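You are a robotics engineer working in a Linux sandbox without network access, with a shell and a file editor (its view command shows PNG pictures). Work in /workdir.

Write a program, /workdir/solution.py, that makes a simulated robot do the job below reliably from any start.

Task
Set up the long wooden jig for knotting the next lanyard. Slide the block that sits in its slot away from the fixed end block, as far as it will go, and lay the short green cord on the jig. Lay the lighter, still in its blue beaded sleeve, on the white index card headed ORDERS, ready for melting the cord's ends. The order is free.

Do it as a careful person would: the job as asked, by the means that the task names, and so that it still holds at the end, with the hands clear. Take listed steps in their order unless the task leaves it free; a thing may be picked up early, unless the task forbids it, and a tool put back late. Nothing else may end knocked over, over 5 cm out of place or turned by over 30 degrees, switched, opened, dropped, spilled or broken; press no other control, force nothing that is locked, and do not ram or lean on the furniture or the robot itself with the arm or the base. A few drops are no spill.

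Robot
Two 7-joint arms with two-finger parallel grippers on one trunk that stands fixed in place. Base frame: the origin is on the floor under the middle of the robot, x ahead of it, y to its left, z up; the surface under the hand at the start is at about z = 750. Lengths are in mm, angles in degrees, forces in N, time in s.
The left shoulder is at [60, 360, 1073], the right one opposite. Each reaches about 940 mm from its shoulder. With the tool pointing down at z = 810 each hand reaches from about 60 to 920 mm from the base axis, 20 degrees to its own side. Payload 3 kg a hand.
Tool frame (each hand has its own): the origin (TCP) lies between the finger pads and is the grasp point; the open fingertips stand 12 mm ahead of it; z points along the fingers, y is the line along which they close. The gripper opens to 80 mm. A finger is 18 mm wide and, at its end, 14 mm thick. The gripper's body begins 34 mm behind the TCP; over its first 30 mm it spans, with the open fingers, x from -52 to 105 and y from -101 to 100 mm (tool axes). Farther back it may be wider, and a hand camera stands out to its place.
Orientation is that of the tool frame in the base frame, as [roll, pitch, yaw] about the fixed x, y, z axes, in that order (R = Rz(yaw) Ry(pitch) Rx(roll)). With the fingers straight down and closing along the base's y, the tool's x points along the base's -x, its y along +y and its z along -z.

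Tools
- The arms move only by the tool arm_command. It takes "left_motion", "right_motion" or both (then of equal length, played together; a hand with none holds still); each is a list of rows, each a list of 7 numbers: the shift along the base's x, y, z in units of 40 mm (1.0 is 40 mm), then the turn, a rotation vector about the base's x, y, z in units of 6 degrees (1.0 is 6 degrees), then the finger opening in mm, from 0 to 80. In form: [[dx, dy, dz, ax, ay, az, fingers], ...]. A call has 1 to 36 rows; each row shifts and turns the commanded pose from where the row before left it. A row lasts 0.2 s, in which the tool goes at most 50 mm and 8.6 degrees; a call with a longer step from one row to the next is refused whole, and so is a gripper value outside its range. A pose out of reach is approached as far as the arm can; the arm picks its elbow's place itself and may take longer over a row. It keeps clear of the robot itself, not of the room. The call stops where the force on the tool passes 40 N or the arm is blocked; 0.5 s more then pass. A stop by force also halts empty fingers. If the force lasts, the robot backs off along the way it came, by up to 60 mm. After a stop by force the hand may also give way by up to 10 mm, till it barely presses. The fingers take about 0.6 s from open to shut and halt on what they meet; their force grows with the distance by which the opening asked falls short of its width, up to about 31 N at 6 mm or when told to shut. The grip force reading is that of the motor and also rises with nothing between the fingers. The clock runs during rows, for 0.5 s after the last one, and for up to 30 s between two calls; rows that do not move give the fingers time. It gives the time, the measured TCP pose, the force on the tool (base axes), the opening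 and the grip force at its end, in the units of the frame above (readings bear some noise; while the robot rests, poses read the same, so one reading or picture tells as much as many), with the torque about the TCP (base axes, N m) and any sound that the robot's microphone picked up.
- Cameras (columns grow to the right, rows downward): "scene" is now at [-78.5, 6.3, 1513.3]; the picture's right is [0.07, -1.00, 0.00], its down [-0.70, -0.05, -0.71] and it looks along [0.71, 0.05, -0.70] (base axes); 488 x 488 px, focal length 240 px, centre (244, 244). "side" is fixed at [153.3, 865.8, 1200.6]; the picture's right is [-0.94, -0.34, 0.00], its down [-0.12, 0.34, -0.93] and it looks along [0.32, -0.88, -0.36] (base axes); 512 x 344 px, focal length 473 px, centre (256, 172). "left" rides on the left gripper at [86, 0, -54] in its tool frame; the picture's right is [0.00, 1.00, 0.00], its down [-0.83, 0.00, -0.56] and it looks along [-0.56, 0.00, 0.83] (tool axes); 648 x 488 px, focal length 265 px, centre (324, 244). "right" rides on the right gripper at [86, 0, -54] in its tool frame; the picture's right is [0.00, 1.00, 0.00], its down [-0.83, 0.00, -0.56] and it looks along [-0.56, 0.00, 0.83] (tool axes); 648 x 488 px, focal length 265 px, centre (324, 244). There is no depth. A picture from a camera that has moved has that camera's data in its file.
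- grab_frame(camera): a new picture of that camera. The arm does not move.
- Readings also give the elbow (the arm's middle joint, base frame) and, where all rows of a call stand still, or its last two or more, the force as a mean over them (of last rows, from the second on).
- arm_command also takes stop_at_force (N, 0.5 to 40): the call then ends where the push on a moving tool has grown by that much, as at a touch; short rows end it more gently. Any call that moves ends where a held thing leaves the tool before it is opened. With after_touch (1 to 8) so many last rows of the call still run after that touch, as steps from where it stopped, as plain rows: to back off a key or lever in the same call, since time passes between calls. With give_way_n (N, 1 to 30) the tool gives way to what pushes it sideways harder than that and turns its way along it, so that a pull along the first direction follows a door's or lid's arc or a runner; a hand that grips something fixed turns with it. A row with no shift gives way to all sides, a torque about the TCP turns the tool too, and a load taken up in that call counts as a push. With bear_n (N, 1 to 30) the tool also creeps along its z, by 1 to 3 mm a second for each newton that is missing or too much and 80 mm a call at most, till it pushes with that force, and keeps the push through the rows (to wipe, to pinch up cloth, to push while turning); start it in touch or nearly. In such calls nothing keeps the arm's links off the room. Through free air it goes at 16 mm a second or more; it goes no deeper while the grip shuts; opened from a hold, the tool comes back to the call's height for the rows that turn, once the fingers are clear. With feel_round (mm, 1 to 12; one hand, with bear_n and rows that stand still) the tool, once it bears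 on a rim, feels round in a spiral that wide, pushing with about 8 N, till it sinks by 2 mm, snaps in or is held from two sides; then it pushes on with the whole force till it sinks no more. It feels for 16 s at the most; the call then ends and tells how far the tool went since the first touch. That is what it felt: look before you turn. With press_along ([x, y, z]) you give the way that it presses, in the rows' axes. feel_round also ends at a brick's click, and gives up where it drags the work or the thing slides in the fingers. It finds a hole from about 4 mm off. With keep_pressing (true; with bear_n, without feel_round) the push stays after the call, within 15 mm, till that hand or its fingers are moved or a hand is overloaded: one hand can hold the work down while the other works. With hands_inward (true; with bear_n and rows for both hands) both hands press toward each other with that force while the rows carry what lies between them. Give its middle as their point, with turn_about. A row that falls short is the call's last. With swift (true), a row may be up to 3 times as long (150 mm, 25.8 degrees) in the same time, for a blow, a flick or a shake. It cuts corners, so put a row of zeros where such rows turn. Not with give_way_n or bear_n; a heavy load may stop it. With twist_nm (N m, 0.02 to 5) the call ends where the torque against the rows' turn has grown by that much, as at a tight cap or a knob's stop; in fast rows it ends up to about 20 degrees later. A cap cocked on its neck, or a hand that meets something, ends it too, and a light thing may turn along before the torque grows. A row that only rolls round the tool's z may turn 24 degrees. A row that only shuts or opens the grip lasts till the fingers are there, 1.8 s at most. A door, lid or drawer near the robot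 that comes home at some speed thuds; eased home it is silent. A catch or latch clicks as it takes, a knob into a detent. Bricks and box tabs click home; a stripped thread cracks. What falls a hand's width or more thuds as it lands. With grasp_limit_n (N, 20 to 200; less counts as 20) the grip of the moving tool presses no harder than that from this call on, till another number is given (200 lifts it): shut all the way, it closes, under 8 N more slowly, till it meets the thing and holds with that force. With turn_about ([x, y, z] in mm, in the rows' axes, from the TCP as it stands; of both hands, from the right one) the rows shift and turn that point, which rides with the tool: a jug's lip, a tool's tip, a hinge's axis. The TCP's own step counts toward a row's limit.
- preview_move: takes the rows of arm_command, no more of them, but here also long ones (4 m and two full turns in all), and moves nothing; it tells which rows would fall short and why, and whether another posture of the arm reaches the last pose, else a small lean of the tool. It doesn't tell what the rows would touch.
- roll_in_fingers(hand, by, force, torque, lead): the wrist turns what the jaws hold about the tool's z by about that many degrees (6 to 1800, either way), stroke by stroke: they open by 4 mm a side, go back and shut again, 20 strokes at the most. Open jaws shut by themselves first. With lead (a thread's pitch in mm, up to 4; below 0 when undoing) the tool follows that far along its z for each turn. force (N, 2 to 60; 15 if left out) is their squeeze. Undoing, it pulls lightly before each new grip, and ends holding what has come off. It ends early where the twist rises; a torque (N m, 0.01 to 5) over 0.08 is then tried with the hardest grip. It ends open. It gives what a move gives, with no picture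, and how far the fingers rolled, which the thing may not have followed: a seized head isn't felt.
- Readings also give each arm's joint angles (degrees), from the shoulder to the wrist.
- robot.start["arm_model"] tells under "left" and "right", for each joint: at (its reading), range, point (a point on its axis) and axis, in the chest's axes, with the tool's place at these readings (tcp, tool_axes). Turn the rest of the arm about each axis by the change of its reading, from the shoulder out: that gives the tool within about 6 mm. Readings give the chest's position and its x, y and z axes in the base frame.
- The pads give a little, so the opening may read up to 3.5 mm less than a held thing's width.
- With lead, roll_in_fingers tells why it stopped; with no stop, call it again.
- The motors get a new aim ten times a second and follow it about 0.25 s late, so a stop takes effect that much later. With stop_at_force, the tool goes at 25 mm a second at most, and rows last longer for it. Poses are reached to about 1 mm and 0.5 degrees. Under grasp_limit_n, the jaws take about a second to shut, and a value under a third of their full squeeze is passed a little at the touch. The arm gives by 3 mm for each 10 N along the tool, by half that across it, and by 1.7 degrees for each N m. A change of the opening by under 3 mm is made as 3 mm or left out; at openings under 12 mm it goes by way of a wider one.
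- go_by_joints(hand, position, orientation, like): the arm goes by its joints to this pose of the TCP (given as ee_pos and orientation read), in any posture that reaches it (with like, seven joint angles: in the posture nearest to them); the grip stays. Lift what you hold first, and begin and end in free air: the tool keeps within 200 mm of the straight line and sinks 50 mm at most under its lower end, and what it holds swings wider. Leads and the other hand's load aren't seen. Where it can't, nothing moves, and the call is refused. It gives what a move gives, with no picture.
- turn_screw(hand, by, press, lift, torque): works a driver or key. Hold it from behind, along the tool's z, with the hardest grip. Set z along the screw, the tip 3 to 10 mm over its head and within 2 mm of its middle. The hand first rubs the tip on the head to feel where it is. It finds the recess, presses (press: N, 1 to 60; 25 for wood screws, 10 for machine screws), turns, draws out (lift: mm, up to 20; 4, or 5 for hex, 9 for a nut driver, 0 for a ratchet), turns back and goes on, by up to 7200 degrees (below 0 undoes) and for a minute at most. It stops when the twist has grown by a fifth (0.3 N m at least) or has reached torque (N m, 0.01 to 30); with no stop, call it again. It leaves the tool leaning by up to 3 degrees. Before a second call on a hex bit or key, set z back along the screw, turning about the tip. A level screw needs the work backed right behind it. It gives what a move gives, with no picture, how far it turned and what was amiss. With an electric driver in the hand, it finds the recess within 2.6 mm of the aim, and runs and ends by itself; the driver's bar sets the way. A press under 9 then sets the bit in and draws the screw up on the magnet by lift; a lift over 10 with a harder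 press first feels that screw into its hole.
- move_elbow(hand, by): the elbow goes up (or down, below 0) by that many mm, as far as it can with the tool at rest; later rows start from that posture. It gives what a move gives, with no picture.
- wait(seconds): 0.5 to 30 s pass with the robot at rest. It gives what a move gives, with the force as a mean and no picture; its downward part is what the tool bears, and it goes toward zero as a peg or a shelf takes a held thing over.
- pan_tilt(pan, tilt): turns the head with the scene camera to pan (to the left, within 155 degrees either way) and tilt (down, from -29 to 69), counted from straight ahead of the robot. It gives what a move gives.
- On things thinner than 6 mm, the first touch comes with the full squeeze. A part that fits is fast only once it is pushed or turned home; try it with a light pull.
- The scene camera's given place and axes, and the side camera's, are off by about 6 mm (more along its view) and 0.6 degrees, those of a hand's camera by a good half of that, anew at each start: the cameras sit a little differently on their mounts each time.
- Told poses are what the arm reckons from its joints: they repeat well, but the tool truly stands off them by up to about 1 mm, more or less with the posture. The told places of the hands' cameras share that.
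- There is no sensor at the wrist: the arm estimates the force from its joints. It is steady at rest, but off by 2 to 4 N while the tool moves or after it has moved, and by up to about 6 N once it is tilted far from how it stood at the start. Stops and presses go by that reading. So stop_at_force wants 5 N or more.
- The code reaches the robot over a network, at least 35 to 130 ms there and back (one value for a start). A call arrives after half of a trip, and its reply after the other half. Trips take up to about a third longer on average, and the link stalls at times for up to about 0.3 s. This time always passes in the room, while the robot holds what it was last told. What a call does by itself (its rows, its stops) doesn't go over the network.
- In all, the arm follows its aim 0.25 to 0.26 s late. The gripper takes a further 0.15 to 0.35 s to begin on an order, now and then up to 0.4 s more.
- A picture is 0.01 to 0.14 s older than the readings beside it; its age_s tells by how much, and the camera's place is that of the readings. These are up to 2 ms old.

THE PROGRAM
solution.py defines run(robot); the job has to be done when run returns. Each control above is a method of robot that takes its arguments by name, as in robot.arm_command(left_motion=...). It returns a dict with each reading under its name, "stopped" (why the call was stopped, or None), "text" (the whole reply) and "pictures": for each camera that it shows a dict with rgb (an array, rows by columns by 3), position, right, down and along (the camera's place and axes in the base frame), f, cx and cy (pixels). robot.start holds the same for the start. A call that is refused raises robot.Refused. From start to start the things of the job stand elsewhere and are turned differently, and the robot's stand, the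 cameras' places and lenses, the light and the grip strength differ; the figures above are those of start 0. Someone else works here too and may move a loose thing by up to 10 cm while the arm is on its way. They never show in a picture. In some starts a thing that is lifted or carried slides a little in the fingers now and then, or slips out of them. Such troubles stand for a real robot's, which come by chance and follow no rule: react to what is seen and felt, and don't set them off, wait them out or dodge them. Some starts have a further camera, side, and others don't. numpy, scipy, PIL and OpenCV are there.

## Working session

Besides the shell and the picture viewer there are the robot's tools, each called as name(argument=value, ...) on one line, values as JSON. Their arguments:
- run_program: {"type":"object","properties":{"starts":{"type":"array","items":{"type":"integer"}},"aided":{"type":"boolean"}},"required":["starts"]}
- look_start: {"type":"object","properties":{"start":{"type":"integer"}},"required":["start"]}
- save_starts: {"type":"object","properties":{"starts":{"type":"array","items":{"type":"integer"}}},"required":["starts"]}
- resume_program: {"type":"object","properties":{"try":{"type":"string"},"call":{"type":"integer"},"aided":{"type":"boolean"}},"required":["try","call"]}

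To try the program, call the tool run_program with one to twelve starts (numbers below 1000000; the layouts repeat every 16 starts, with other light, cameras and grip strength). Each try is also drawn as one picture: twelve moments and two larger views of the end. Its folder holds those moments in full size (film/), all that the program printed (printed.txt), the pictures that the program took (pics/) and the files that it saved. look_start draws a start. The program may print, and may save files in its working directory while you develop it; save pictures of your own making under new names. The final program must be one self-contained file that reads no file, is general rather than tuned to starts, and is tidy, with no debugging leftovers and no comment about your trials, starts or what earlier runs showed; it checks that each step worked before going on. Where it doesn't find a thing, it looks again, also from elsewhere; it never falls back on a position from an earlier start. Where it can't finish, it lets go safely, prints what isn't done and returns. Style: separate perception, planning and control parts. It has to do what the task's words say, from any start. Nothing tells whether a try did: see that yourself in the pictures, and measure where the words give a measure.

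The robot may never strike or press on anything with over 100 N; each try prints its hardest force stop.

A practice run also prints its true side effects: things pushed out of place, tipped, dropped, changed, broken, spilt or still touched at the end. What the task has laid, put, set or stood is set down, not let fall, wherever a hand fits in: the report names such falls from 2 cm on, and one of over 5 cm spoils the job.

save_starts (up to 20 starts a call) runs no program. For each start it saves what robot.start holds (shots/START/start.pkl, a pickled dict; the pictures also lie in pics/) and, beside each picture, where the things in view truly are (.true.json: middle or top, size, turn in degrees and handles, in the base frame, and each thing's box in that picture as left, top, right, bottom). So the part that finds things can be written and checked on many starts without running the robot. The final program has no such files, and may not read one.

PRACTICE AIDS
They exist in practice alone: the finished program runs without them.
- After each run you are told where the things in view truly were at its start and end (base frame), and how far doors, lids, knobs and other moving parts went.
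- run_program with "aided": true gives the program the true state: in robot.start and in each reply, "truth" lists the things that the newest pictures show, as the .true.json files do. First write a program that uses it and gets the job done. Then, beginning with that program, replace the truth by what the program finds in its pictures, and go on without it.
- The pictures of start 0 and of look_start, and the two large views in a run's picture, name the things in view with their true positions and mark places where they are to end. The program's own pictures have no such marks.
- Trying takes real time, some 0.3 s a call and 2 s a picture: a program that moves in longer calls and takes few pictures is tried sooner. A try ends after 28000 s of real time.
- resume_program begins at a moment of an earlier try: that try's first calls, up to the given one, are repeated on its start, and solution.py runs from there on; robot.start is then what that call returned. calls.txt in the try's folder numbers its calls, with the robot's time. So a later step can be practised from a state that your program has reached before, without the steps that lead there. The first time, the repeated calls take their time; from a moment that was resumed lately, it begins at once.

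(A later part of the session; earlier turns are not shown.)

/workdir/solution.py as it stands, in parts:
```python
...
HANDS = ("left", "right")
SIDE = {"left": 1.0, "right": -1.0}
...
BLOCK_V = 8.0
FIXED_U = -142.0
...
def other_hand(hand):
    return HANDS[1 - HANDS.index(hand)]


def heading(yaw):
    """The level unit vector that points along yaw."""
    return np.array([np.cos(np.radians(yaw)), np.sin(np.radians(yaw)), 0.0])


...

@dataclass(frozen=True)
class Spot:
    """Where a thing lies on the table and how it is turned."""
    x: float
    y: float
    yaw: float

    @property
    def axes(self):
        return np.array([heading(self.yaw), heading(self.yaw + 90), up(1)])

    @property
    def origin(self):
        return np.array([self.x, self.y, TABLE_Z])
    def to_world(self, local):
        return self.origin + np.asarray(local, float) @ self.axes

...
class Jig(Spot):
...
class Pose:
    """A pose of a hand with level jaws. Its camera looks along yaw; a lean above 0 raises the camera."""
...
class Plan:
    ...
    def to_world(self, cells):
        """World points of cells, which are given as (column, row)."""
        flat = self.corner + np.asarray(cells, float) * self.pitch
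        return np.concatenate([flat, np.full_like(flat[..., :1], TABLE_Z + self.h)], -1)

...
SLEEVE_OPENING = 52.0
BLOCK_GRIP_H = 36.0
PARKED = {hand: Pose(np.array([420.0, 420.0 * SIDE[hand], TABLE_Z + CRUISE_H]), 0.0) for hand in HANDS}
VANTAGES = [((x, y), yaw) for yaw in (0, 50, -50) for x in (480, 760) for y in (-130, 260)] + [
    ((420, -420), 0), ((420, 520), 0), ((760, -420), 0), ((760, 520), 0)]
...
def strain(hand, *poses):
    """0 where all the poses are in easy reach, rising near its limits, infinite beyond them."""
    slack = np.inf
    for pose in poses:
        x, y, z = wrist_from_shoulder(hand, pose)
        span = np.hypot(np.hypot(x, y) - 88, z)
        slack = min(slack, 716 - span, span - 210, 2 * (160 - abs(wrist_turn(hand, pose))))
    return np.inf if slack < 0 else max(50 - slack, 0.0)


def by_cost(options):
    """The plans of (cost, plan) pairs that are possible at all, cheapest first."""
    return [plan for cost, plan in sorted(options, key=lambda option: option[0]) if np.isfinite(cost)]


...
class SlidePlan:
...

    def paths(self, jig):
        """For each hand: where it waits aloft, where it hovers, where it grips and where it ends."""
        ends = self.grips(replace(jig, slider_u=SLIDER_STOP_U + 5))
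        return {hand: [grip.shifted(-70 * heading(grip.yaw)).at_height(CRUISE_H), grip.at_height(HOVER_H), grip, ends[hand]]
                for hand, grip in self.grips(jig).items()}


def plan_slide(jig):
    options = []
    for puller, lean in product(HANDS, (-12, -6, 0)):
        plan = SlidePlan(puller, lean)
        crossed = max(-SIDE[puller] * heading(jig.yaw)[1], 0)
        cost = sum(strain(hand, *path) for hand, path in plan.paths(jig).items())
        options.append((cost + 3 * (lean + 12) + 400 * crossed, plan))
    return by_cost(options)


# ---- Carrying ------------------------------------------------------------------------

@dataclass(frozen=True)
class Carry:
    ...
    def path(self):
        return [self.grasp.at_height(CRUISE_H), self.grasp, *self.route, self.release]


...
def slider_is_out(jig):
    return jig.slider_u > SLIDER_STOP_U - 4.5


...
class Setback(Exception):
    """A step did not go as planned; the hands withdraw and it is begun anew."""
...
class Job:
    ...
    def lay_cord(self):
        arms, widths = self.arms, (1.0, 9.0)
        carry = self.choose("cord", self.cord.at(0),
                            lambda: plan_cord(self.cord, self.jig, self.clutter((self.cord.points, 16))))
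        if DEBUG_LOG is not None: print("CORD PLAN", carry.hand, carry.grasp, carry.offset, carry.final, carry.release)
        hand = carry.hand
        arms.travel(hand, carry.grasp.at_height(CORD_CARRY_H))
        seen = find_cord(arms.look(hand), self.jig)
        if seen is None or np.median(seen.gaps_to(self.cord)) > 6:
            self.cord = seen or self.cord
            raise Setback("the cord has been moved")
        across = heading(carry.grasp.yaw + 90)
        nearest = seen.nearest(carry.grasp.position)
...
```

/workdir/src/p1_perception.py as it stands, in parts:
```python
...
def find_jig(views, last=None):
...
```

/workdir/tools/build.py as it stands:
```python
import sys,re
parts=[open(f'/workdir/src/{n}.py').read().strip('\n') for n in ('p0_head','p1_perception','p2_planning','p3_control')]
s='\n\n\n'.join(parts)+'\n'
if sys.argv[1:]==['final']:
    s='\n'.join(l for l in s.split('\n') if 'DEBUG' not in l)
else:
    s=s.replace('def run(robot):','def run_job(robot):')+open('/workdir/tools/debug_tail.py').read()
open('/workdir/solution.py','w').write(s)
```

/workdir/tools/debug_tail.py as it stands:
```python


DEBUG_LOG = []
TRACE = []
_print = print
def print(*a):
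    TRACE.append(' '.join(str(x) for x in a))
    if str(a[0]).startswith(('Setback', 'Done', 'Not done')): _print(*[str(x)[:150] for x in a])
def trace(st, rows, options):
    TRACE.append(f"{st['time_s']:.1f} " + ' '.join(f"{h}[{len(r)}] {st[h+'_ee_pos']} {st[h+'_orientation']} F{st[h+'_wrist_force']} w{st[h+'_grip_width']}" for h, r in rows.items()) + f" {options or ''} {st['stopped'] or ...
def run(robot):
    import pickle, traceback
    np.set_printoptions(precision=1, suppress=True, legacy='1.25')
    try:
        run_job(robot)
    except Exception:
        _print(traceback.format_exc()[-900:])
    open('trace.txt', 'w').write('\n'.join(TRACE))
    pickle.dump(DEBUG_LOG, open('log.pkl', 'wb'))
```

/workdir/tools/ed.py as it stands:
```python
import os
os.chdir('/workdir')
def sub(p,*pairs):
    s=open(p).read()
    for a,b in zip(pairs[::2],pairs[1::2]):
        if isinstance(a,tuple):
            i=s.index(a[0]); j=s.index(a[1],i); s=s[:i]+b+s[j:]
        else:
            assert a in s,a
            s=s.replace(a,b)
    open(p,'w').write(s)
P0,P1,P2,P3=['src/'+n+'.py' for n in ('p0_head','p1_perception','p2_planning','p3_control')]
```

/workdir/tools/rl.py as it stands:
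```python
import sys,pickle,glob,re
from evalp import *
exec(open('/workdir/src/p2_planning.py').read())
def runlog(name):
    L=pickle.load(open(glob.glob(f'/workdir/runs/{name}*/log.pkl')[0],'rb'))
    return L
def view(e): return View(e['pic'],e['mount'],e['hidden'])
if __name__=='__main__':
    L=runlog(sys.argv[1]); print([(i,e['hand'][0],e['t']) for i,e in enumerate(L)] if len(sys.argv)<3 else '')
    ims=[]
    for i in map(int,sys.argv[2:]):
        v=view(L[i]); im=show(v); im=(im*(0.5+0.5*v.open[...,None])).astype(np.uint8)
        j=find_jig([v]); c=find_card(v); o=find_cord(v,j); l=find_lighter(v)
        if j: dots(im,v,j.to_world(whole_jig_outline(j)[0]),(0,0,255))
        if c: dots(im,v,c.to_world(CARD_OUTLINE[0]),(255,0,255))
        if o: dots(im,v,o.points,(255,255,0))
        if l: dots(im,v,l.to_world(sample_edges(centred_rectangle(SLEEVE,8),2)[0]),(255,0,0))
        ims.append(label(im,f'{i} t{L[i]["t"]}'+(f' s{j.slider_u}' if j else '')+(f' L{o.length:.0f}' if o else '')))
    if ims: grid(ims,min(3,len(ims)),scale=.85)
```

```bash
cd /workdir && cat runs/010_start23/trace.txt; echo; python3 - <<'E'
import json,glob
for s in range(16):
    f=glob.glob(f'shots/{s}/**/*scene*.true.json',recursive=True)
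    t=json.load(open(f[0]))
    if s==0: print(json.dumps(t)[:1500])
E
```

```text
305,-84 lean -20 [204, 178, 198] n4 every row is in reach
305,-84 lean -12 [207, 183, 200] n4 every row is in reach
305,-84 lean 0 [212, 196, 211] n4 every row is in reach
305,-84 lean 10 [217, 212, 227] n4 every row is in reach
305,-84 lean 20 [223, 232, 248] n4 every row is in reach
305,-184 lean -20 [222, 173, 194] n4 every row is in reach
305,-184 lean -12 [216, 167, 186] n4 right hand would fall short: row 3 (row 3: joint 2, 4 at its end (1 is at the shoulder); short by 40.0 mm and 0.0 degrees; another posture of the arm reaches the last pos
305,-184 lean 0 [208, 165, 182] n4 right hand would fall short: row 3, 4 (row 3: joint 2, 4 at its end (1 is at the shoulder); short by 69.0 mm and 0.0 degrees; another posture of the arm reaches the last 
305,-184 lean 10 [201, 170, 187] n4 right hand would fall short: row 3, 4 (row 3: joint 2, 4 at its end (1 is at the shoulder); short by 79.0 mm and 0.0 degrees; another posture of the arm reaches the last 
305,-184 lean 20 [195, 180, 199] n4 right hand would fall short: row 3, 4 (row 3: the arm would meet the robot's body; short by 112.0 mm and 0.0 degrees; another posture of the arm reaches the last pose)
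280,-140 lean -20 [190, 147, 170] n4 right hand would fall short: row 3, 4 (row 3: joint 2, 4 at its end (1 is at the shoulder); short by 107.0 mm and 0.0 degrees; another posture of the arm reaches the last
280,-140 lean -12 [188, 145, 166] n4 right hand would fall short: row 3, 4 (row 3: joint 2, 4 at its end (1 is at the shoulder); short by 118.0 mm and 0.0 degrees; another posture of the arm reaches the last
280,-140 lean 0 [186, 151, 170] n4 right hand would fall short: row 3, 4 (row 3: the arm would meet the robot's body; short by 145.0 mm and 0.0 degrees; another posture of the arm reaches the last pose)
280,-140 lean 10 [184, 163, 181] n4 right hand would fall short: row 3, 4 (row 3: the arm would meet the robot's body; short by 143.0 mm and 0.0 degrees; another posture of the arm reaches the last pose)
280,-140 lean 20 [184, 179, 199] n4 right hand would fall short: row 3, 4 (row 3: the arm would meet the robot's body; short by 123.0 mm and 0.0 degrees; another posture of the arm reaches the last pose)
both -12 -12 n4 every row is in reach
both -6 -12 n4 every row is in reach
both 0 -12 n4 right hand would fall short: row 4 (row 4: the arm would meet the other arm; short by 36.0 mm and 0.0 degrees; another posture of the arm reaches the last pose)
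both 0 0 n4 left hand would fall short: row 3 (row 3: the arm would meet the other arm; short by 31.0 mm and 0.0 degrees; another posture of the arm reaches the last pose)
right hand would fall short: row 3 (row 3: the arm would meet the other arm; short by 31.0 mm and 0.0 degrees; another posture of the arm re
both 5 -15 n4 every row is in reach
both 10 -20 n4 every row is in reach
both 15 -25 n4 every row is in reach
{"time_s": 0.0, "things": [{"name": "index card", "centre": [641.0, 308.0, 751.0], "size": [127.0, 76.0, 2.0], "yaw": 121.0, "tilt": 0, "foot_top_z": [750.0, 752.0], "box": [170, 237, 203, 257]}, {"name": "sliding block", "centre": [463.0, -86.0, 780.0], "handles": [[463.0, -86.0, 784.0]], "moves": "slides", "axis": [-0.72, -0.7, 0.0], "now": 0.0, "shut_open": [0.0, 102.0], "box": [270, 273, 285, 289]}, {"name": "paracord offcut", "centre": [632.0, 49.0, 752.0], "corners": [[656.0, -75.0, 752.0], [636.0, 175.0, 752.0], [636.0, 175.0, 752.0], [656.0, -75.0, 752.0]], "top_z": 752.0, "box": [216, 248, 273, 253]}, {"name": "bracelet jig", "centre": [466.0, -72.0, 780.0], "size": [330.0, 80.0, 60.0], "yaw": -136.0, "tilt": 0, "foot_top_z": [750.0, 810.0], "box": [238, 251, 314, 321]}, {"name": "paracord", "centre": [753.0, -115.0, 753.0], "corners": [[855.0, -420.0, 752.0], [702.0, 151.0, 752.0], [702.0, 151.0, 752.0], [855.0, -420.0, 752.0]], "top_z": 763.0, "box": [224, 223, 343, 239]}, {"name": "shaker lid", "centre": [777.0, 435.0, 831.0], "size": [44.0, 44.0, 6.0], "yaw": -52.0, "tilt": 0, "foot_top_z": [828.0, 834.0]}, {"name": "pepper dial", "centre": [776.0, 436.0, 830.0], "handles": [[777.0, 435.0, 833.0]], "moves": "turns", "axis": [0.0, 0.0, 1.0], "pivot": [777.0, 435.0, 830.0], "now": 90.0, "shut_open": [0.0, 90.0]}, {"name": "paracord", "centre": [730.0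, 353.0, 753.0], "corners": [[805.0, 700.0, 752.0], [805.0, 700.0, 752.0], [732.0, 51.0, 752.0], [732.0, 51.0, 752.0]
```

```bash
cd /workdir/tools && python3 - <<'E'
from ed import *
sub(P2,
"716 - span, span - 210, 2 * (160", "716 - span, (span - 168) / 2, 2 * (160",
("@dataclass(frozen=True)\nclass SlidePlan", "    def paths(self, jig):"),
'''@dataclass(frozen=True)
class SlidePlan:
    """One hand holds the fixed block while the other pulls the slider; their wrists lean apart."""
    puller: str
    holder_lean: float
    puller_lean: float

    def grips(self, jig):
        fixed, slider = (jig.to_world([u, BLOCK_V, BLOCK_GRIP_H]) for u in (FIXED_U, jig.slider_u))
        return {other_hand(self.puller): Pose(fixed, jig.yaw, self.holder_lean),
                self.puller: Pose(slider, jig.yaw + 180, self.puller_lean)}

''',
("def plan_slide(jig):", "# ---- Carrying"),
'''def plan_slide(jig):
    options = []
    for puller, *leans in product(HANDS, SLIDE_LEANS, SLIDE_LEANS):
        if sum(leans) <= -10:
            plan = SlidePlan(puller, *leans)
            crossed = max(-SIDE[puller] * heading(jig.yaw)[1], 0)
            cost = sum(strain(hand, *path) for hand, path in plan.paths(jig).items())
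            options.append((cost + 2 * sum(abs(lean - SLIDE_LEANS[0]) for lean in leans) + 400 * crossed, plan))
    return by_cost(options)


''',
"BLOCK_GRIP_H = 36.0\n", "BLOCK_GRIP_H = 36.0\nSLIDE_LEANS = (-12, -20, -6, 5)\n",
)
sub(P3,
"        arms, widths = self.arms, (1.0, 9.0)\n",
"        arms, widths = self.arms, (1.0, 9.0)\n        if not slider_is_out(self.jig):\n            raise Setback(\"the block is still in the cord's way\")\n")
E
cd /workdir && python3 tools/build.py && python3 - <<'E'
import json,glob,sys
sys.path.insert(0,'/workdir')
from solution import *
rng=np.random.default_rng(0)
for s in range(16):
    t=json.load(open(glob.glob(f'shots/{s}/**/*scene*.true.json',recursive=True)[0]))
    j=[x for x in t['things'] if x['name']=='bracelet jig']
    if not j: print(s,'no jig in scene');continue
    j=j[0]
    jig=Jig(*j['centre'][:2],j['yaw'],12.7)
    p=plan_slide(jig)
    bad=0
    for k in range(60):
        d=rng.uniform(40,100)*heading(rng.uniform(0,360))
        q=plan_slide(replace(jig,x=max(jig.x+d[0],300),y=jig.y+d[1]))
        bad+= (not q) or -SIDE[q[0].puller]*heading(jig.yaw)[1]>0.2
    print(s,j['centre'][:2],j['yaw'],p[0] if p else None,len(p),'bad',bad)
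E
```

```text
(no output)
```

```bash
cd /workdir && python3 - <<'E'
import json,glob,sys
sys.path.insert(0,'/workdir')
from solution import *
del print
rng=np.random.default_rng(0)
for s in range(16):
    t=json.load(open(glob.glob(f'shots/{s}/**/*scene*.true.json',recursive=True)[0]))
    j=[x for x in t['things'] if x['name']=='bracelet jig']
    if not j: print(s,'no jig in scene');continue
    j=j[0]
    jig=Jig(*j['centre'][:2],j['yaw'],12.7)
    p=plan_slide(jig)
    bad=0
    for k in range(60):
        d=rng.uniform(40,100)*heading(rng.uniform(0,360))
        q=plan_slide(replace(jig,x=max(jig.x+d[0],300),y=jig.y+d[1]))
        bad+= (not q) or -SIDE[q[0].puller]*heading(jig.yaw)[1]>0.2
    print(s,j['centre'][:2],j['yaw'],p[0] if p else None,len(p),'bad',bad)
E
```

```text
0 [466.0, -72.0] -136.0 SlidePlan(puller='right', holder_lean=-12, puller_lean=-12) 22 bad 0
1 [487.0, 23.0] 82.0 SlidePlan(puller='left', holder_lean=-12, puller_lean=-12) 11 bad 0
2 [418.0, -106.0] 55.0 SlidePlan(puller='left', holder_lean=-12, puller_lean=-12) 7 bad 10
3 [399.0, 127.0] 86.0 SlidePlan(puller='left', holder_lean=-12, puller_lean=-12) 11 bad 0
4 [479.0, 0.0] 113.0 SlidePlan(puller='left', holder_lean=-12, puller_lean=-12) 11 bad 0
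5 [467.0, -35.0] -99.0 SlidePlan(puller='right', holder_lean=-12, puller_lean=-12) 11 bad 0
6 [365.0, -26.0] -88.0 SlidePlan(puller='right', holder_lean=-12, puller_lean=-12) 11 bad 0
7 [305.0, -84.0] 95.0 SlidePlan(puller='left', holder_lean=-12, puller_lean=-12) 11 bad 3
8 [521.0, -168.0] 95.0 SlidePlan(puller='left', holder_lean=-12, puller_lean=-12) 11 bad 0
9 [500.0, 20.0] -101.0 SlidePlan(puller='right', holder_lean=-12, puller_lean=-12) 11 bad 0
10 [460.0, -59.0] -110.0 SlidePlan(puller='right', holder_lean=-12, puller_lean=-12) 11 bad 0
11 [496.0, -36.0] 93.0 SlidePlan(puller='left', holder_lean=-12, puller_lean=-12) 11 bad 0
12 [492.0, -89.0] 88.0 SlidePlan(puller='left', holder_lean=-12, puller_lean=-12) 11 bad 0
13 [394.0, -81.0] 120.0 SlidePlan(puller='left', holder_lean=-12, puller_lean=-12) 11 bad 0
14 [481.0, 65.0] -99.0 SlidePlan(puller='right', holder_lean=-12, puller_lean=-12) 11 bad 0
15 [393.0, 102.0] -91.0 SlidePlan(puller='right', holder_lean=-12, puller_lean=-12) 11 bad 0
```

run_program(starts=[103,96,97,98,100,101])

```text
start 103: the program ran to its end; ended at 224 s after 116 calls; force stops 0; side effects: none; picture: runs/011_start103/film.png
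truly, at the start (base frame, mm): lighter middle [729.0, -147.0, 758.0], turned 130.0 degrees; index card middle [524.0, 294.0, 751.0], turned 6.0 degrees; sliding block middle [296.0, -72.0, 780.0], slid to 0.0 (shut 0.0, open 102.0); paracord offcut middle [532.0, -51.0, 752.0]; bracelet jig middle [305.0, -84.0, 780.0], turned 95.0 degrees; shaker lid middle [706.0, 298.0, 831.0], turned -70.0 degrees; shaker lid middle [677.0, 335.0, 831.0], turned -52.0 degrees; pepper dial middle [676.0, 336.0, 830.0], turned to 90.0 degrees (shut 0.0, open 90.0); salt dial middle [707.0, 298.0, 830.0], turned to 0.0 degrees (shut 0.0, open 90.0); salt shaker middle [706.0, 298.0, 791.0], turned -70.0 degrees; pepper shaker middle [677.0, 335.0, 791.0], turned -52.0 degrees; paracord middle [630.0, 253.0, 753.0]; left sunglasses arm middle [746.0, 126.0, 773.0], turned to -0.0 degrees (shut 0.0, open 82.0); paracord middle [653.0, -215.0, 753.0]; sunglasses middle [820.0, 76.0, 771.0], turned -82.0 degrees; right sunglasses arm middle [761.0, 6.0, 773.0], turned to 0.0 degrees (shut 0.0, open 90.0)
truly, at the end (base frame, mm): lighter middle [519.0, 294.0, 761.0], turned -84.0 degrees; index card middle [524.0, 294.0, 751.0], turned 6.0 degrees; sliding block middle [285.0, 33.0, 780.0], slid to 101.6 (shut 0.0, open 102.0); paracord offcut middle [316.0, -70.0, 768.0]; bracelet jig middle [304.0, -80.0, 780.0], turned 95.0 degrees; spark wheel middle [483.0, 287.0, 761.0], turned to -0.0 degrees (shut 0.0, open 360.0); beaded sleeve middle [524.0, 294.0, 761.0], turned -84.0 degrees; shaker lid middle [677.0, 335.0, 831.0], turned -52.0 degrees; pepper dial middle [676.0, 336.0, 830.0], turned to 90.0 degrees (shut 0.0, open 90.0); pepper shaker middle [677.0, 335.0, 791.0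], turned -52.0 degrees; black plunger middle [624.0, -572.0, 756.0], slid to -0.0 (shut 0.0, open 4.0); paracord offcut middle [566.0, 626.0, 752.0]; shaker lid middle [706.0, 298.0, 831.0], turned -70.0 degrees; cord lock middle [635.0, -569.0, 756.0], turned -75.0 degrees; salt dial middle [707.0, 298.0, 830.0], turned to 0.0 degrees (shut 0.0, open 90.0); paracord middle [630.0, 253.0, 753.0]
truly, parts that move: sliding block slides from 0 (shut) to 102 (open) mm: 0 at the start, 0 to 101.6 on the way, 101.6 at the end; pepper dial turns from 0 (shut) to 90 (open) degrees: 90 at the start, 90 to 90 on the way, 90 at the end; salt dial turns from 0 (shut) to 90 (open) degrees: 0 at the start, 0 to 0 on the way, 0 at the end; left sunglasses arm turns from 0 (shut) to 82 (open) degrees: -0 at the start, -0 to -0 on the way, -0 at the end; right sunglasses arm turns from 0 (shut) to 90 (open) degrees: 0 at the start, 0 to 0 on the way, 0 at the end; spark wheel turns from 0 (shut) to 360 (open) degrees: 0 at the start, 0 to 0 on the way, -0 at the end; black plunger slides from 0 (shut) to 4 (open) mm: -0 at the start, -0 to -0 on the way, -0 at the end; gas lever slides from 0 (shut) to 3 (open) mm: -0 at the start, -0 to -0 on the way, -0 at the end
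Done.

start 96: the program ran to its end; ended at 227 s after 100 calls; force stops 0; side effects: none; picture: runs/011_start96/film.png
truly, at the start (base frame, mm): lighter middle [829.0, -47.0, 758.0], turned 130.0 degrees; index card middle [641.0, 308.0, 751.0], turned 121.0 degrees; sliding block middle [463.0, -86.0, 780.0], slid to 0.0 (shut 0.0, open 102.0); paracord offcut middle [632.0, 49.0, 752.0]; bracelet jig middle [466.0, -72.0, 780.0], turned -136.0 degrees; paracord middle [753.0, -115.0, 753.0]; paracord middle [730.0, 353.0, 753.0]; shaker lid middle [777.0, 435.0, 831.0], turned -52.0 degrees; shaker lid middle [806.0, 398.0, 831.0], turned -70.0 degrees; salt dial middle [807.0, 398.0, 830.0], turned to 0.0 degrees (shut 0.0, open 90.0); candle lid middle [900.0, -200.0, 791.0], turned -90.0 degrees; beaded sleeve middle [825.0, -51.0, 758.0], turned 130.0 degrees; pepper shaker middle [777.0, 435.0, 791.0], turned -52.0 degrees; black plunger middle [724.0, -472.0, 756.0], slid to -0.0 (shut 0.0, open 4.0); cord lock middle [735.0, -469.0, 756.0], turned -75.0 degrees; salt shaker middle [806.0, 398.0, 791.0], turned -70.0 degrees
truly, at the end (base frame, mm): lighter middle [640.0, 312.0, 761.0], turned -149.0 degrees; index card middle [641.0, 308.0, 751.0], turned 121.0 degrees; sliding block middle [385.0, -164.0, 780.0], slid to 101.5 (shut 0.0, open 102.0); paracord offcut middle [632.0, 49.0, 752.0]; bracelet jig middle [462.0, -79.0, 780.0], turned -136.0 degrees; beaded sleeve middle [643.0, 307.0, 761.0], turned -149.0 degrees; black plunger middle [724.0, -472.0, 756.0], slid to -0.0 (shut 0.0, open 4.0); shaker lid middle [777.0, 435.0, 831.0], turned -52.0 degrees; cord lock middle [735.0, -469.0, 756.0], turned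 -75.0 degrees; paracord middle [730.0, 353.0, 753.0]; pepper shaker middle [777.0, 435.0, 791.0], turned -52.0 degrees; shaker lid middle [806.0, 398.0, 831.0], turned -70.0 degrees; salt dial middle [807.0, 398.0, 830.0], turned to 0.0 degrees (shut 0.0, open 90.0); salt shaker middle [806.0, 398.0, 791.0], turned -70.0 degrees
truly, parts that move: sliding block slides from 0 (shut) to 102 (open) mm: 0 at the start, 0 to 101.5 on the way, 101.5 at the end; salt dial turns from 0 (shut) to 90 (open) degrees: 0 at the start, 0 to 0 on the way, 0 at the end; black plunger slides from 0 (shut) to 4 (open) mm: -0 at the start, -0 to -0 on the way, -0 at the end; left sunglasses arm turns from 0 (shut) to 82 (open) degrees: -0 at the start, -0 to -0 on the way, -0 at the end; right sunglasses arm turns from 0 (shut) to 90 (open) degrees: 0 at the start, 0 to 0 on the way, 0 at the end; pepper dial turns from 0 (shut) to 90 (open) degrees: 90 at the start, 90 to 90 on the way, 90 at the end; spark wheel turns from 0 (shut) to 360 (open) degrees: 0 at the start, 0 to 0 on the way, 0 at the end; gas lever slides from 0 (shut) to 3 (open) mm: -0 at the start, -0 to -0 on the way, -0 at the end
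Setback: the block is still in the cord's way
Setback: the block is still in the cord's way
Setback: the block is still in the cord's way
Setback: the block is still in the cord's way
Setback: the block is still in the cord's way
Setback: the block is still in the cord's way
Not done: the green cord is not laid on the jig

start 97: the program ran to its end; ended at 240 s after 100 calls; force stops 0; side effects: none; picture: runs/011_start97/film.png
truly, at the start (base frame, mm): lighter middle [829.0, -47.0, 758.0], turned 130.0 degrees; index card middle [651.0, 296.0, 751.0], turned -81.0 degrees; sliding block middle [481.0, 36.0, 780.0], slid to 0.0 (shut 0.0, open 102.0); paracord offcut middle [632.0, 49.0, 752.0]; bracelet jig middle [487.0, 23.0, 780.0], turned 82.0 degrees; paracord middle [730.0, 353.0, 753.0]; shaker lid middle [777.0, 435.0, 831.0], turned -52.0 degrees; pepper dial middle [776.0, 436.0, 830.0], turned to 90.0 degrees (shut 0.0, open 90.0); shaker lid middle [806.0, 398.0, 831.0], turned -70.0 degrees; salt dial middle [807.0, 398.0, 830.0], turned to 0.0 degrees (shut 0.0, open 90.0); paracord middle [753.0, -115.0, 753.0]; pepper shaker middle [777.0, 435.0, 791.0], turned -52.0 degrees; salt shaker middle [806.0, 398.0, 791.0], turned -70.0 degrees; candle lid middle [900.0, -200.0, 791.0], turned -90.0 degrees; beaded sleeve middle [825.0, -51.0, 758.0], turned 130.0 degrees; black plunger middle [724.0, -472.0, 756.0], slid to -0.0 (shut 0.0, open 4.0)
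truly, at the end (base frame, mm): lighter middle [650.0, 300.0, 761.0], turned -171.0 degrees; index card middle [651.0, 296.0, 751.0], turned -81.0 degrees; sliding block middle [423.0, 152.0, 780.0], slid to 101.5 (shut 0.0, open 102.0); paracord offcut middle [433.0, 45.0, 768.0]; bracelet jig middle [419.0, 38.0, 780.0], turned 84.0 degrees; spark wheel middle [641.0, 335.0, 761.0], turned to -0.0 degrees (shut 0.0, open 360.0); beaded sleeve middle [651.0, 295.0, 761.0], turned -171.0 degrees; black plunger middle [724.0, -472.0, 756.0], slid to -0.0 (shut 0.0, open 4.0); shaker lid middle [777.0, 435.0, 831.0], turned -52.0 degrees; pepper dial middle [776.0, 436.0, 830.0], turned to 90.0 degrees (shut 0.0, open 90.0); paracord middle [730.0, 353.0, 753.0]; cord lock middle [735.0, -469.0, 756.0], turned -75.0 degrees; pepper shaker middle [777.0, 435.0, 791.0], turned -52.0 degrees; shaker lid middle [806.0, 398.0, 831.0], turned -70.0 degrees; salt dial middle [807.0, 398.0, 830.0], turned to 0.0 degrees (shut 0.0, open 90.0); salt shaker middle [806.0, 398.0, 791.0], turned -70.0 degrees
truly, parts that move: sliding block slides from 0 (shut) to 102 (open) mm: 0 at the start, 0 to 101.5 on the way, 101.5 at the end; pepper dial turns from 0 (shut) to 90 (open) degrees: 90 at the start, 90 to 90 on the way, 90 at the end; salt dial turns from 0 (shut) to 90 (open) degrees: 0 at the start, 0 to 0 on the way, 0 at the end; black plunger slides from 0 (shut) to 4 (open) mm: -0 at the start, -0 to -0 on the way, -0 at the end; left sunglasses arm turns from 0 (shut) to 82 (open) degrees: -0 at the start, -0 to -0 on the way, -0 at the end; spark wheel turns from 0 (shut) to 360 (open) degrees: 0 at the start, 0 to 0 on the way, -0 at the end; right sunglasses arm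 turns from 0 (shut) to 90 (open) degrees: 0 at the start, 0 to 0 on the way, 0 at the end; gas lever slides from 0 (shut) to 3 (open) mm: -0 at the start, -0 to -0 on the way, -0 at the end
Setback: the jig is no longer where it was seen
Done.

start 98: the program ran to its end; ended at 231 s after 106 calls; force stops 0; side effects: none; picture: runs/011_start98/film.png
truly, at the start (base frame, mm): index card middle [570.0, 343.0, 751.0], turned -136.0 degrees; sliding block middle [419.0, -91.0, 780.0], slid to 0.0 (shut 0.0, open 102.0); paracord offcut middle [582.0, -1.0, 752.0]; bracelet jig middle [418.0, -106.0, 780.0], turned 55.0 degrees; shaker lid middle [727.0, 385.0, 831.0], turned -52.0 degrees; pepper dial middle [726.0, 386.0, 830.0], turned to 90.0 degrees (shut 0.0, open 90.0); shaker lid middle [756.0, 348.0, 831.0], turned -70.0 degrees; salt dial middle [757.0, 348.0, 830.0], turned to 0.0 degrees (shut 0.0, open 90.0); paracord middle [680.0, 303.0, 753.0]; pepper shaker middle [727.0, 385.0, 791.0], turned -52.0 degrees; salt shaker middle [756.0, 348.0, 791.0], turned -70.0 degrees; paracord middle [703.0, -165.0, 753.0]; left sunglasses arm middle [796.0, 176.0, 773.0], turned to -0.0 degrees (shut 0.0, open 82.0); candle lid middle [850.0, -250.0, 791.0], turned -90.0 degrees; beaded sleeve middle [775.0, -101.0, 758.0], turned 130.0 degrees; candle tin middle [850.0, -250.0, 771.0], turned -90.0 degrees
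truly, at the end (base frame, mm): lighter middle [574.0, 346.0, 761.0], turned 134.0 degrees; index card middle [570.0, 343.0, 751.0], turned -136.0 degrees; sliding block middle [484.0, -35.0, 780.0], slid to 101.6 (shut 0.0, open 102.0); paracord offcut middle [442.0, -133.0, 768.0]; bracelet jig middle [427.0, -133.0, 780.0], turned 56.0 degrees; beaded sleeve middle [570.0, 342.0, 761.0], turned 134.0 degrees; spark wheel middle [598.0, 373.0, 761.0], turned to 0.0 degrees (shut 0.0, open 360.0); shaker lid middle [727.0, 385.0, 831.0], turned -52.0 degrees; pepper dial middle [726.0, 386.0, 830.0], turned to 90.0 degrees (shut 0.0, open 90.0); black plunger middle [674.0, -522.0, 756.0], slid to -0.0 (shut 0.0, open 4.0); cord lock middle [685.0, -519.0, 756.0], turned -75.0 degrees; paracord middle [680.0, 303.0, 753.0]; pepper shaker middle [727.0, 385.0, 791.0], turned -52.0 degrees; shaker lid middle [756.0, 348.0, 831.0], turned -70.0 degrees; salt dial middle [757.0, 348.0, 830.0], turned to 0.0 degrees (shut 0.0, open 90.0); salt shaker middle [756.0, 348.0, 791.0], turned -70.0 degrees
truly, parts that move: sliding block slides from 0 (shut) to 102 (open) mm: 0 at the start, 0 to 101.6 on the way, 101.6 at the end; pepper dial turns from 0 (shut) to 90 (open) degrees: 90 at the start, 90 to 90 on the way, 90 at the end; salt dial turns from 0 (shut) to 90 (open) degrees: 0 at the start, 0 to 0 on the way, 0 at the end; left sunglasses arm turns from 0 (shut) to 82 (open) degrees: -0 at the start, -0 to -0 on the way, -0 at the end; right sunglasses arm turns from 0 (shut) to 90 (open) degrees: 0 at the start, 0 to 0 on the way, 0 at the end; spark wheel turns from 0 (shut) to 360 (open) degrees: 0 at the start, 0 to 0 on the way, 0 at the end; gas lever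 slides from 0 (shut) to 3 (open) mm: -0 at the start, -0 to -0 on the way, -0 at the end; black plunger slides from 0 (shut) to 4 (open) mm: -0 at the start, -0 to -0 on the way, -0 at the end
Setback: the fingers came down on something
Done.

start 100: the program ran to its end; ended at 238 s after 101 calls; force stops 0; side effects: none; picture: runs/011_start100/film.png
truly, at the start (base frame, mm): lighter middle [829.0, -97.0, 758.0], turned 130.0 degrees; index card middle [620.0, 309.0, 751.0], turned 122.0 degrees; sliding block middle [467.0, 8.0, 780.0], slid to 0.0 (shut 0.0, open 102.0); paracord offcut middle [632.0, -1.0, 752.0]; bracelet jig middle [479.0, 0.0, 780.0], turned 113.0 degrees; shaker lid middle [777.0, 385.0, 831.0], turned -52.0 degrees; pepper dial middle [776.0, 386.0, 830.0], turned to 90.0 degrees (shut 0.0, open 90.0); paracord middle [730.0, 303.0, 753.0]; shaker lid middle [806.0, 348.0, 831.0], turned -70.0 degrees; salt dial middle [807.0, 348.0, 830.0], turned to 0.0 degrees (shut 0.0, open 90.0); pepper shaker middle [777.0, 385.0, 791.0], turned -52.0 degrees; salt shaker middle [806.0, 348.0, 791.0], turned -70.0 degrees; black plunger middle [724.0, -522.0, 756.0], slid to -0.0 (shut 0.0, open 4.0); cord lock middle [735.0, -519.0, 756.0], turned -75.0 degrees; left sunglasses arm middle [846.0, 176.0, 773.0], turned to -0.0 degrees (shut 0.0, open 82.0)
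truly, at the end (base frame, mm): lighter middle [615.0, 314.0, 761.0], turned -148.0 degrees; index card middle [620.0, 309.0, 751.0], turned 122.0 degrees; sliding block middle [430.0, 19.0, 780.0], slid to 101.5 (shut 0.0, open 102.0); paracord offcut middle [489.0, -67.0, 768.0]; bracelet jig middle [481.0, -83.0, 780.0], turned 113.0 degrees; spark wheel middle [593.0, 343.0, 761.0], turned to 0.0 degrees (shut 0.0, open 360.0); beaded sleeve middle [618.0, 309.0, 761.0], turned -148.0 degrees; shaker lid middle [777.0, 385.0, 831.0], turned -52.0 degrees; pepper dial middle [776.0, 386.0, 830.0], turned to 90.0 degrees (shut 0.0, open 90.0); black plunger middle [724.0, -522.0, 756.0], slid to -0.0 (shut 0.0, open 4.0); cord lock middle [735.0, -519.0, 756.0], turned -75.0 degrees; paracord middle [730.0, 303.0, 753.0]; pepper shaker middle [777.0, 385.0, 791.0], turned -52.0 degrees; shaker lid middle [806.0, 348.0, 831.0], turned -70.0 degrees; salt dial middle [807.0, 348.0, 830.0], turned to 0.0 degrees (shut 0.0, open 90.0); paracord offcut middle [666.0, 676.0, 752.0]
truly, parts that move: sliding block slides from 0 (shut) to 102 (open) mm: 0 at the start, 0 to 101.5 on the way, 101.5 at the end; pepper dial turns from 0 (shut) to 90 (open) degrees: 90 at the start, 90 to 90 on the way, 90 at the end; salt dial turns from 0 (shut) to 90 (open) degrees: 0 at the start, 0 to 0 on the way, 0 at the end; black plunger slides from 0 (shut) to 4 (open) mm: -0 at the start, -0 to -0 on the way, -0 at the end; left sunglasses arm turns from 0 (shut) to 82 (open) degrees: -0 at the start, -0 to -0 on the way, -0 at the end; right sunglasses arm turns from 0 (shut) to 90 (open) degrees: 0 at the start, 0 to 0 on the way, 0 at the end; spark wheel turns from 0 (shut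) to 360 (open) degrees: 0 at the start, 0 to 0 on the way, 0 at the end; gas lever slides from 0 (shut) to 3 (open) mm: -0 at the start, -0 to -0 on the way, -0 at the end
Setback: the jig is no longer where it was seen
Done.

start 101: the program ran to its end; ended at 226 s after 94 calls; force stops 0; side effects: none; picture: runs/011_start101/film.png
truly, at the start (base frame, mm): index card middle [639.0, 414.0, 751.0], turned -117.0 degrees; sliding block middle [473.0, -49.0, 780.0], slid to 0.0 (shut 0.0, open 102.0); paracord offcut middle [632.0, 49.0, 752.0]; bracelet jig middle [467.0, -35.0, 780.0], turned -99.0 degrees; paracord middle [753.0, -115.0, 753.0]; black plunger middle [724.0, -472.0, 756.0], slid to -0.0 (shut 0.0, open 4.0); cord lock middle [735.0, -469.0, 756.0], turned -75.0 degrees; shaker lid middle [777.0, 435.0, 831.0], turned -52.0 degrees; pepper dial middle [776.0, 436.0, 830.0], turned to 90.0 degrees (shut 0.0, open 90.0); paracord middle [730.0, 353.0, 753.0]; shaker lid middle [806.0, 398.0, 831.0], turned -70.0 degrees; salt dial middle [807.0, 398.0, 830.0], turned to 0.0 degrees (shut 0.0, open 90.0); beaded sleeve middle [825.0, -51.0, 758.0], turned 130.0 degrees; candle lid middle [900.0, -200.0, 791.0], turned -90.0 degrees; candle tin middle [900.0, -200.0, 771.0], turned -90.0 degrees; pepper shaker middle [777.0, 435.0, 791.0], turned -52.0 degrees
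truly, at the end (base frame, mm): lighter middle [642.0, 417.0, 761.0], turned 153.0 degrees; index card middle [639.0, 414.0, 751.0], turned -117.0 degrees; sliding block middle [456.0, -153.0, 780.0], slid to 101.5 (shut 0.0, open 102.0); paracord offcut middle [451.0, -47.0, 768.0]; bracelet jig middle [465.0, -40.0, 780.0], turned -99.0 degrees; beaded sleeve middle [640.0, 413.0, 761.0], turned 153.0 degrees; black plunger middle [724.0, -472.0, 756.0], slid to -0.0 (shut 0.0, open 4.0); shaker lid middle [777.0, 435.0, 831.0], turned -52.0 degrees; pepper dial middle [776.0, 436.0, 830.0], turned to 90.0 degrees (shut 0.0, open 90.0); paracord middle [730.0, 353.0, 753.0]; cord lock middle [735.0, -469.0, 756.0], turned -75.0 degrees; pepper shaker middle [777.0, 435.0, 791.0], turned -52.0 degrees; shaker lid middle [806.0, 398.0, 831.0], turned -70.0 degrees; salt dial middle [807.0, 398.0, 830.0], turned to 0.0 degrees (shut 0.0, open 90.0); salt shaker middle [806.0, 398.0, 791.0], turned -70.0 degrees
truly, parts that move: sliding block slides from 0 (shut) to 102 (open) mm: 0 at the start, 0 to 101.5 on the way, 101.5 at the end; black plunger slides from 0 (shut) to 4 (open) mm: -0 at the start, -0 to -0 on the way, -0 at the end; pepper dial turns from 0 (shut) to 90 (open) degrees: 90 at the start, 90 to 90 on the way, 90 at the end; salt dial turns from 0 (shut) to 90 (open) degrees: 0 at the start, 0 to 0 on the way, 0 at the end; left sunglasses arm turns from 0 (shut) to 82 (open) degrees: -0 at the start, -0 to -0 on the way, -0 at the end; right sunglasses arm turns from 0 (shut) to 90 (open) degrees: 0 at the start, 0 to 0 on the way, 0 at the end; gas lever slides from 0 (shut) to 3 (open) mm: -0 at the start, -0 to -0 on the way, -0 at the end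; spark wheel turns from 0 (shut) to 360 (open) degrees: 0 at the start, 0 to 0 on the way, -0 at the end
Done.
```

```bash
cd /workdir/tools && python3 rl.py 011_start96 && python3 - <<'E'
from rl import *
L=runlog('011_start96')
last=None
for i,e in enumerate(L[:14]):
    j=find_jig([view(e)],last); print(i,e['t'],j and (round(j.x),round(j.y),round(j.yaw,1),j.slider_u)); last=j or last
E
cut -c1-230 ../runs/011_start98/trace.txt | head -24
```

```text
[(0, 'l', 2.7), (1, 'r', 2.7), (2, 'r', 12.0), (3, 'l', 20.3), (4, 'r', 20.3), (5, 'r', 49.1), (6, 'l', 57.0), (7, 'l', 61.4), (8, 'l', 65.1), (9, 'l', 68.9), (10, 'l', 72.5), (11, 'l', 76.2), (12, 'l', 79.9), (13, 'l', 83.7), (14, 'l', 87.3), (15, 'l', 91.0), (16, 'l', 94.6), (17, 'l', 98.3), (18, 'l', 102.0), (19, 'l', 105.7), (20, 'l', 110.4), (21, 'r', 118.5), (22, 'r', 130.1), (23, 'l', 169.3), (24, 'l', 171.9), (25, 'l', 180.5), (26, 'l', 198.3), (27, 'r', 216.8), (28, 'l', 223.6)]
0 2.7 (465, -73, np.float64(224.5), 12.5)
1 2.7 (465, -73, np.float64(224.0), 12.0)
2 12.0 (464, -74, np.float64(224.1), 11.5)
3 20.3 (467, -72, np.float64(224.2), 7.5)
4 20.3 (464, -75, np.float64(224.1), 10.5)
5 49.1 (460, -80, np.float64(224.0), 113.0)
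6 57.0 (462, -79, np.float64(224.2), 68.0)
7 61.4 (462, -79, np.float64(224.0), 112.5)
8 65.1 (462, -79, np.float64(224.2), 70.0)
9 68.9 (462, -79, np.float64(224.1), 112.5)
10 72.5 (462, -79, np.float64(224.3), 66.5)
11 76.2 (461, -79, np.float64(224.1), 112.0)
12 79.9 (462, -79, np.float64(224.3), 68.0)
13 83.7 (461, -79, np.float64(224.0), 112.0)
2.6 left[8] [518.1, 260.0, 985.2] [-179.9, -11.7, 179.8] F[0.2, -0.3, 1.0] w79.9 right[8] [517.7, -129.6, 985.5] [-179.8, -11.7, -179.9] F[-2.0, 1.4, -0.7] w79.9  
8.6 left[9] [419.8, 420.8, 984.9] [179.9, -0.3, 180.0] F[0.3, -1.1, 0.8] w79.9  
11.2 right[10] [450.3, -128.3, 984.9] [179.8, -22.1, 144.8] F[-0.6, 1.1, -2.9] w79.9  
PREVIEW 6 right hand would fall short: row 3, 4, 5, 6 (row 3: joint 2, 4 at its end (1 is at the shoulder); short by 12.0 mm and 5.0 degrees; another posture of the arm reaches the last pose)
20.2 right[32] [330.6, -218.3, 844.9] [-180.0, 5.9, -124.9] F[-0.6, 2.9, 1.8] w79.9 left[32] [418.4, -91.4, 844.6] [180.0, 11.8, 55.5] F[-0.2, 0.9, 0.4] w79.9  
22.1 right[2] [331.2, -217.0, 829.6] [-180.0, 5.9, -124.9] F[-0.8, 3.2, 1.6] w79.9 left[2] [419.7, -91.2, 830.3] [-179.7, 12.2, 54.8] F[0.4, 0.5, 0.9] w79.9  
24.6 right[9] [331.2, -217.5, 786.7] [179.9, 5.9, -124.9] F[-2.5, 3.2, 0.4] w79.9 left[9] [419.4, -91.1, 786.5] [-179.7, 12.2, 54.8] F[-0.7, 0.5, 0.9] w79.9 {'stop_at_force': 6.0} 
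26.4 left[3] [419.3, -90.8, 786.4] [-179.6, 12.2, 54.8] F[-1.4, 1.4, 2.5] w49.7 right[3] [331.1, -217.0, 786.6] [179.9, 5.9, -125.0] F[-1.0, 1.8, 0.7] w50.0  
33.0 left[29] [480.2, -5.0, 786.6] [-179.7, 12.3, 54.5] F[-1.5, -1.2, 0.9] w49.7 {'stop_at_force': 15} stopped in row 29 (left hand): the force on the tool changed by as much as was asked; the commanded pose now lies on the row's 
34.6 left[3] [480.5, -5.9, 786.5] [-179.7, 12.3, 55.0] F[-1.3, -0.4, 0.8] w79.7 right[3] [332.7, -213.6, 786.7] [179.9, 6.0, -125.3] F[-2.6, 3.1, 0.2] w79.9  
36.8 left[8] [480.1, -5.9, 984.7] [179.9, 12.0, 54.9] F[-1.0, -0.6, 0.3] w79.7 right[8] [332.2, -213.9, 984.8] [179.9, 6.0, -125.3] F[0.0, 3.5, 0.3] w79.9  
40.0 right[13] [420.2, -420.1, 984.6] [-179.8, 0.0, -179.9] F[-0.7, 3.8, -0.5] w79.9  
44.8 left[21] [387.6, -83.4, 985.5] [179.9, -21.8, -35.3] F[-0.5, -1.1, -0.9] w79.7  
48.0 left[11] [536.0, -4.8, 984.2] [-179.9, -22.1, 5.5] F[1.0, 0.2, -0.1] w79.7  
56.7 left[35] [420.5, 419.7, 985.8] [179.9, 0.0, -180.0] F[-0.4, -0.9, 0.5] w79.7  
CORD PLAN right Pose(position=array([578.1, -22.1, 763.9]), yaw=110.58929748542354, lean=-8) -20 True Pose(position=array([ 420.3, -117.7,  781.9]), yaw=52.52885439661407, lean=-8)
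62.8 right[27] [578.6, -22.2, 880.4] [179.9, 8.1, -69.6] F[-0.3, 4.3, 0.3] w79.9  
64.7 right[3] [577.9, -22.1, 830.3] [179.9, 8.0, -69.2] F[-0.2, 4.9, -1.0] w30.1  
67.9 right[12] [577.7, -22.6, 777.3] [179.8, 8.0, -69.2] F[-0.2, 4.2, 0.3] w30.1 {'stop_at_force': 6.0} stopped in row 12 (right hand): the force on the tool changed by as much as was asked; the commanded pose now lies on the row'
69.0 right[1] [577.7, -22.4, 777.3] [179.8, 8.0, -69.2] F[-0.9, 3.3, 1.0] w30.1 {'stop_at_force': 6.0} stopped in row 1 (right hand): the force on the tool changed by as much as was asked; the commanded pose now lies on the row's 
69.8 right[1] [577.5, -22.5, 778.4] [179.9, 8.0, -69.2] F[-0.8, 3.5, -0.1] w30.1  
Setback: the fingers came down on something
72.2 right[9] [577.0, -22.3, 985.4] [179.9, 8.0, -69.2] F[0.1, 5.1, 0.5] w30.1  
74.2 right[3] [577.2, -22.5, 985.1] [179.9, 8.0, -69.2] F[-0.2, 4.9, 0.8] w79.7  
```

```bash
cd /workdir/tools && python3 rl.py 011_start96 5 6 7 && python3 rl.py 011_start98 && cp ../pics/m.png ../pics/m1.png && python3 rl.py 011_start98 5 6 7 8; sed -n 24,40p ../runs/011_start98/trace.txt | cut -c1-200
```

```text
[(0, 'l', 2.6), (1, 'r', 2.6), (2, 'r', 11.2), (3, 'l', 20.2), (4, 'r', 20.2), (5, 'l', 44.8), (6, 'l', 48.0), (7, 'r', 62.8), (8, 'r', 77.2), (9, 'r', 81.1), (10, 'r', 88.2), (11, 'r', 105.2), (12, 'r', 122.2), (13, 'l', 128.1), (14, 'r', 135.1), (15, 'r', 140.0), (16, 'l', 169.7), (17, 'r', 176.5), (18, 'l', 187.3), (19, 'l', 203.7), (20, 'r', 221.9), (21, 'l', 227.7)]

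74.2 right[3] [577.2, -22.5, 985.1] [179.9, 8.0, -69.2] F[-0.2, 4.9, 0.8] w79.7  
77.2 right[12] [391.3, -81.4, 985.2] [-180.0, -22.2, -35.0] F[0.1, 4.4, 0.3] w79.7  
81.1 right[11] [536.5, -4.8, 985.3] [-180.0, -22.0, 5.0] F[-0.2, 3.3, -1.0] w79.7  
CORD PLAN right Pose(position=array([574.7,   7.3, 763. ]), yaw=81.75914027624766, lean=0) 10 True Pose(position=array([ 442.9, -122.3,  781. ]), yaw=53.41072332390719, lean=0)
88.2 right[26] [575.1, 7.4, 879.9] [-180.0, -0.2, -98.3] F[-2.0, 3.2, -0.4] w79.7  
90.1 right[3] [574.3, 7.4, 830.1] [-179.7, 0.3, -98.3] F[-1.3, 0.7, 1.0] w30.2  
93.1 right[12] [574.2, 7.3, 772.7] [-179.7, 0.3, -98.3] F[-0.8, 2.2, -0.1] w30.2 {'stop_at_force': 6.0} 
95.1 right[9] [573.9, 7.2, 762.4] [-179.8, 0.3, -98.3] F[2.3, 2.9, 1.1] w30.2 {'stop_at_force': 6.0} stopped in row 7 (right hand): the force on the tool changed by as much as was asked; the commanded
95.9 right[1] [573.9, 7.6, 763.6] [-179.7, 0.3, -98.3] F[1.7, 3.0, 0.4] w30.2  
97.6 right[3] [573.9, 7.6, 763.6] [-179.7, 0.3, -98.3] F[1.7, 2.9, 0.6] w3.2  
105.2 right[35] [458.8, -133.2, 879.9] [179.9, -0.3, -126.4] F[0.2, 3.2, -1.0] w3.2  
111.6 right[25] [442.4, -122.0, 780.3] [179.9, 0.2, -126.8] F[-2.0, 2.7, -1.0] w3.2 {'stop_at_force': 12} 
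113.2 right[3] [442.4, -122.1, 780.3] [179.9, 0.2, -126.8] F[-2.0, 2.7, -1.2] w20.2  
115.6 right[9] [442.3, -122.4, 984.8] [-180.0, 0.2, -126.8] F[-0.5, 3.9, 0.0] w20.2  
117.6 right[3] [442.3, -122.0, 984.5] [179.9, 0.2, -126.9] F[0.0, 3.6, 0.2] w79.6  
122.2 right[20] [459.1, -155.4, 985.3] [179.8, -22.2, 145.9] F[-0.6, 2.1, -1.8] w79.6  
125.4 right[11] [420.3, -419.9, 985.1] [-179.8, 0.3, -179.8] F[-1.9, 3.4, 0.2] w79.6  
```

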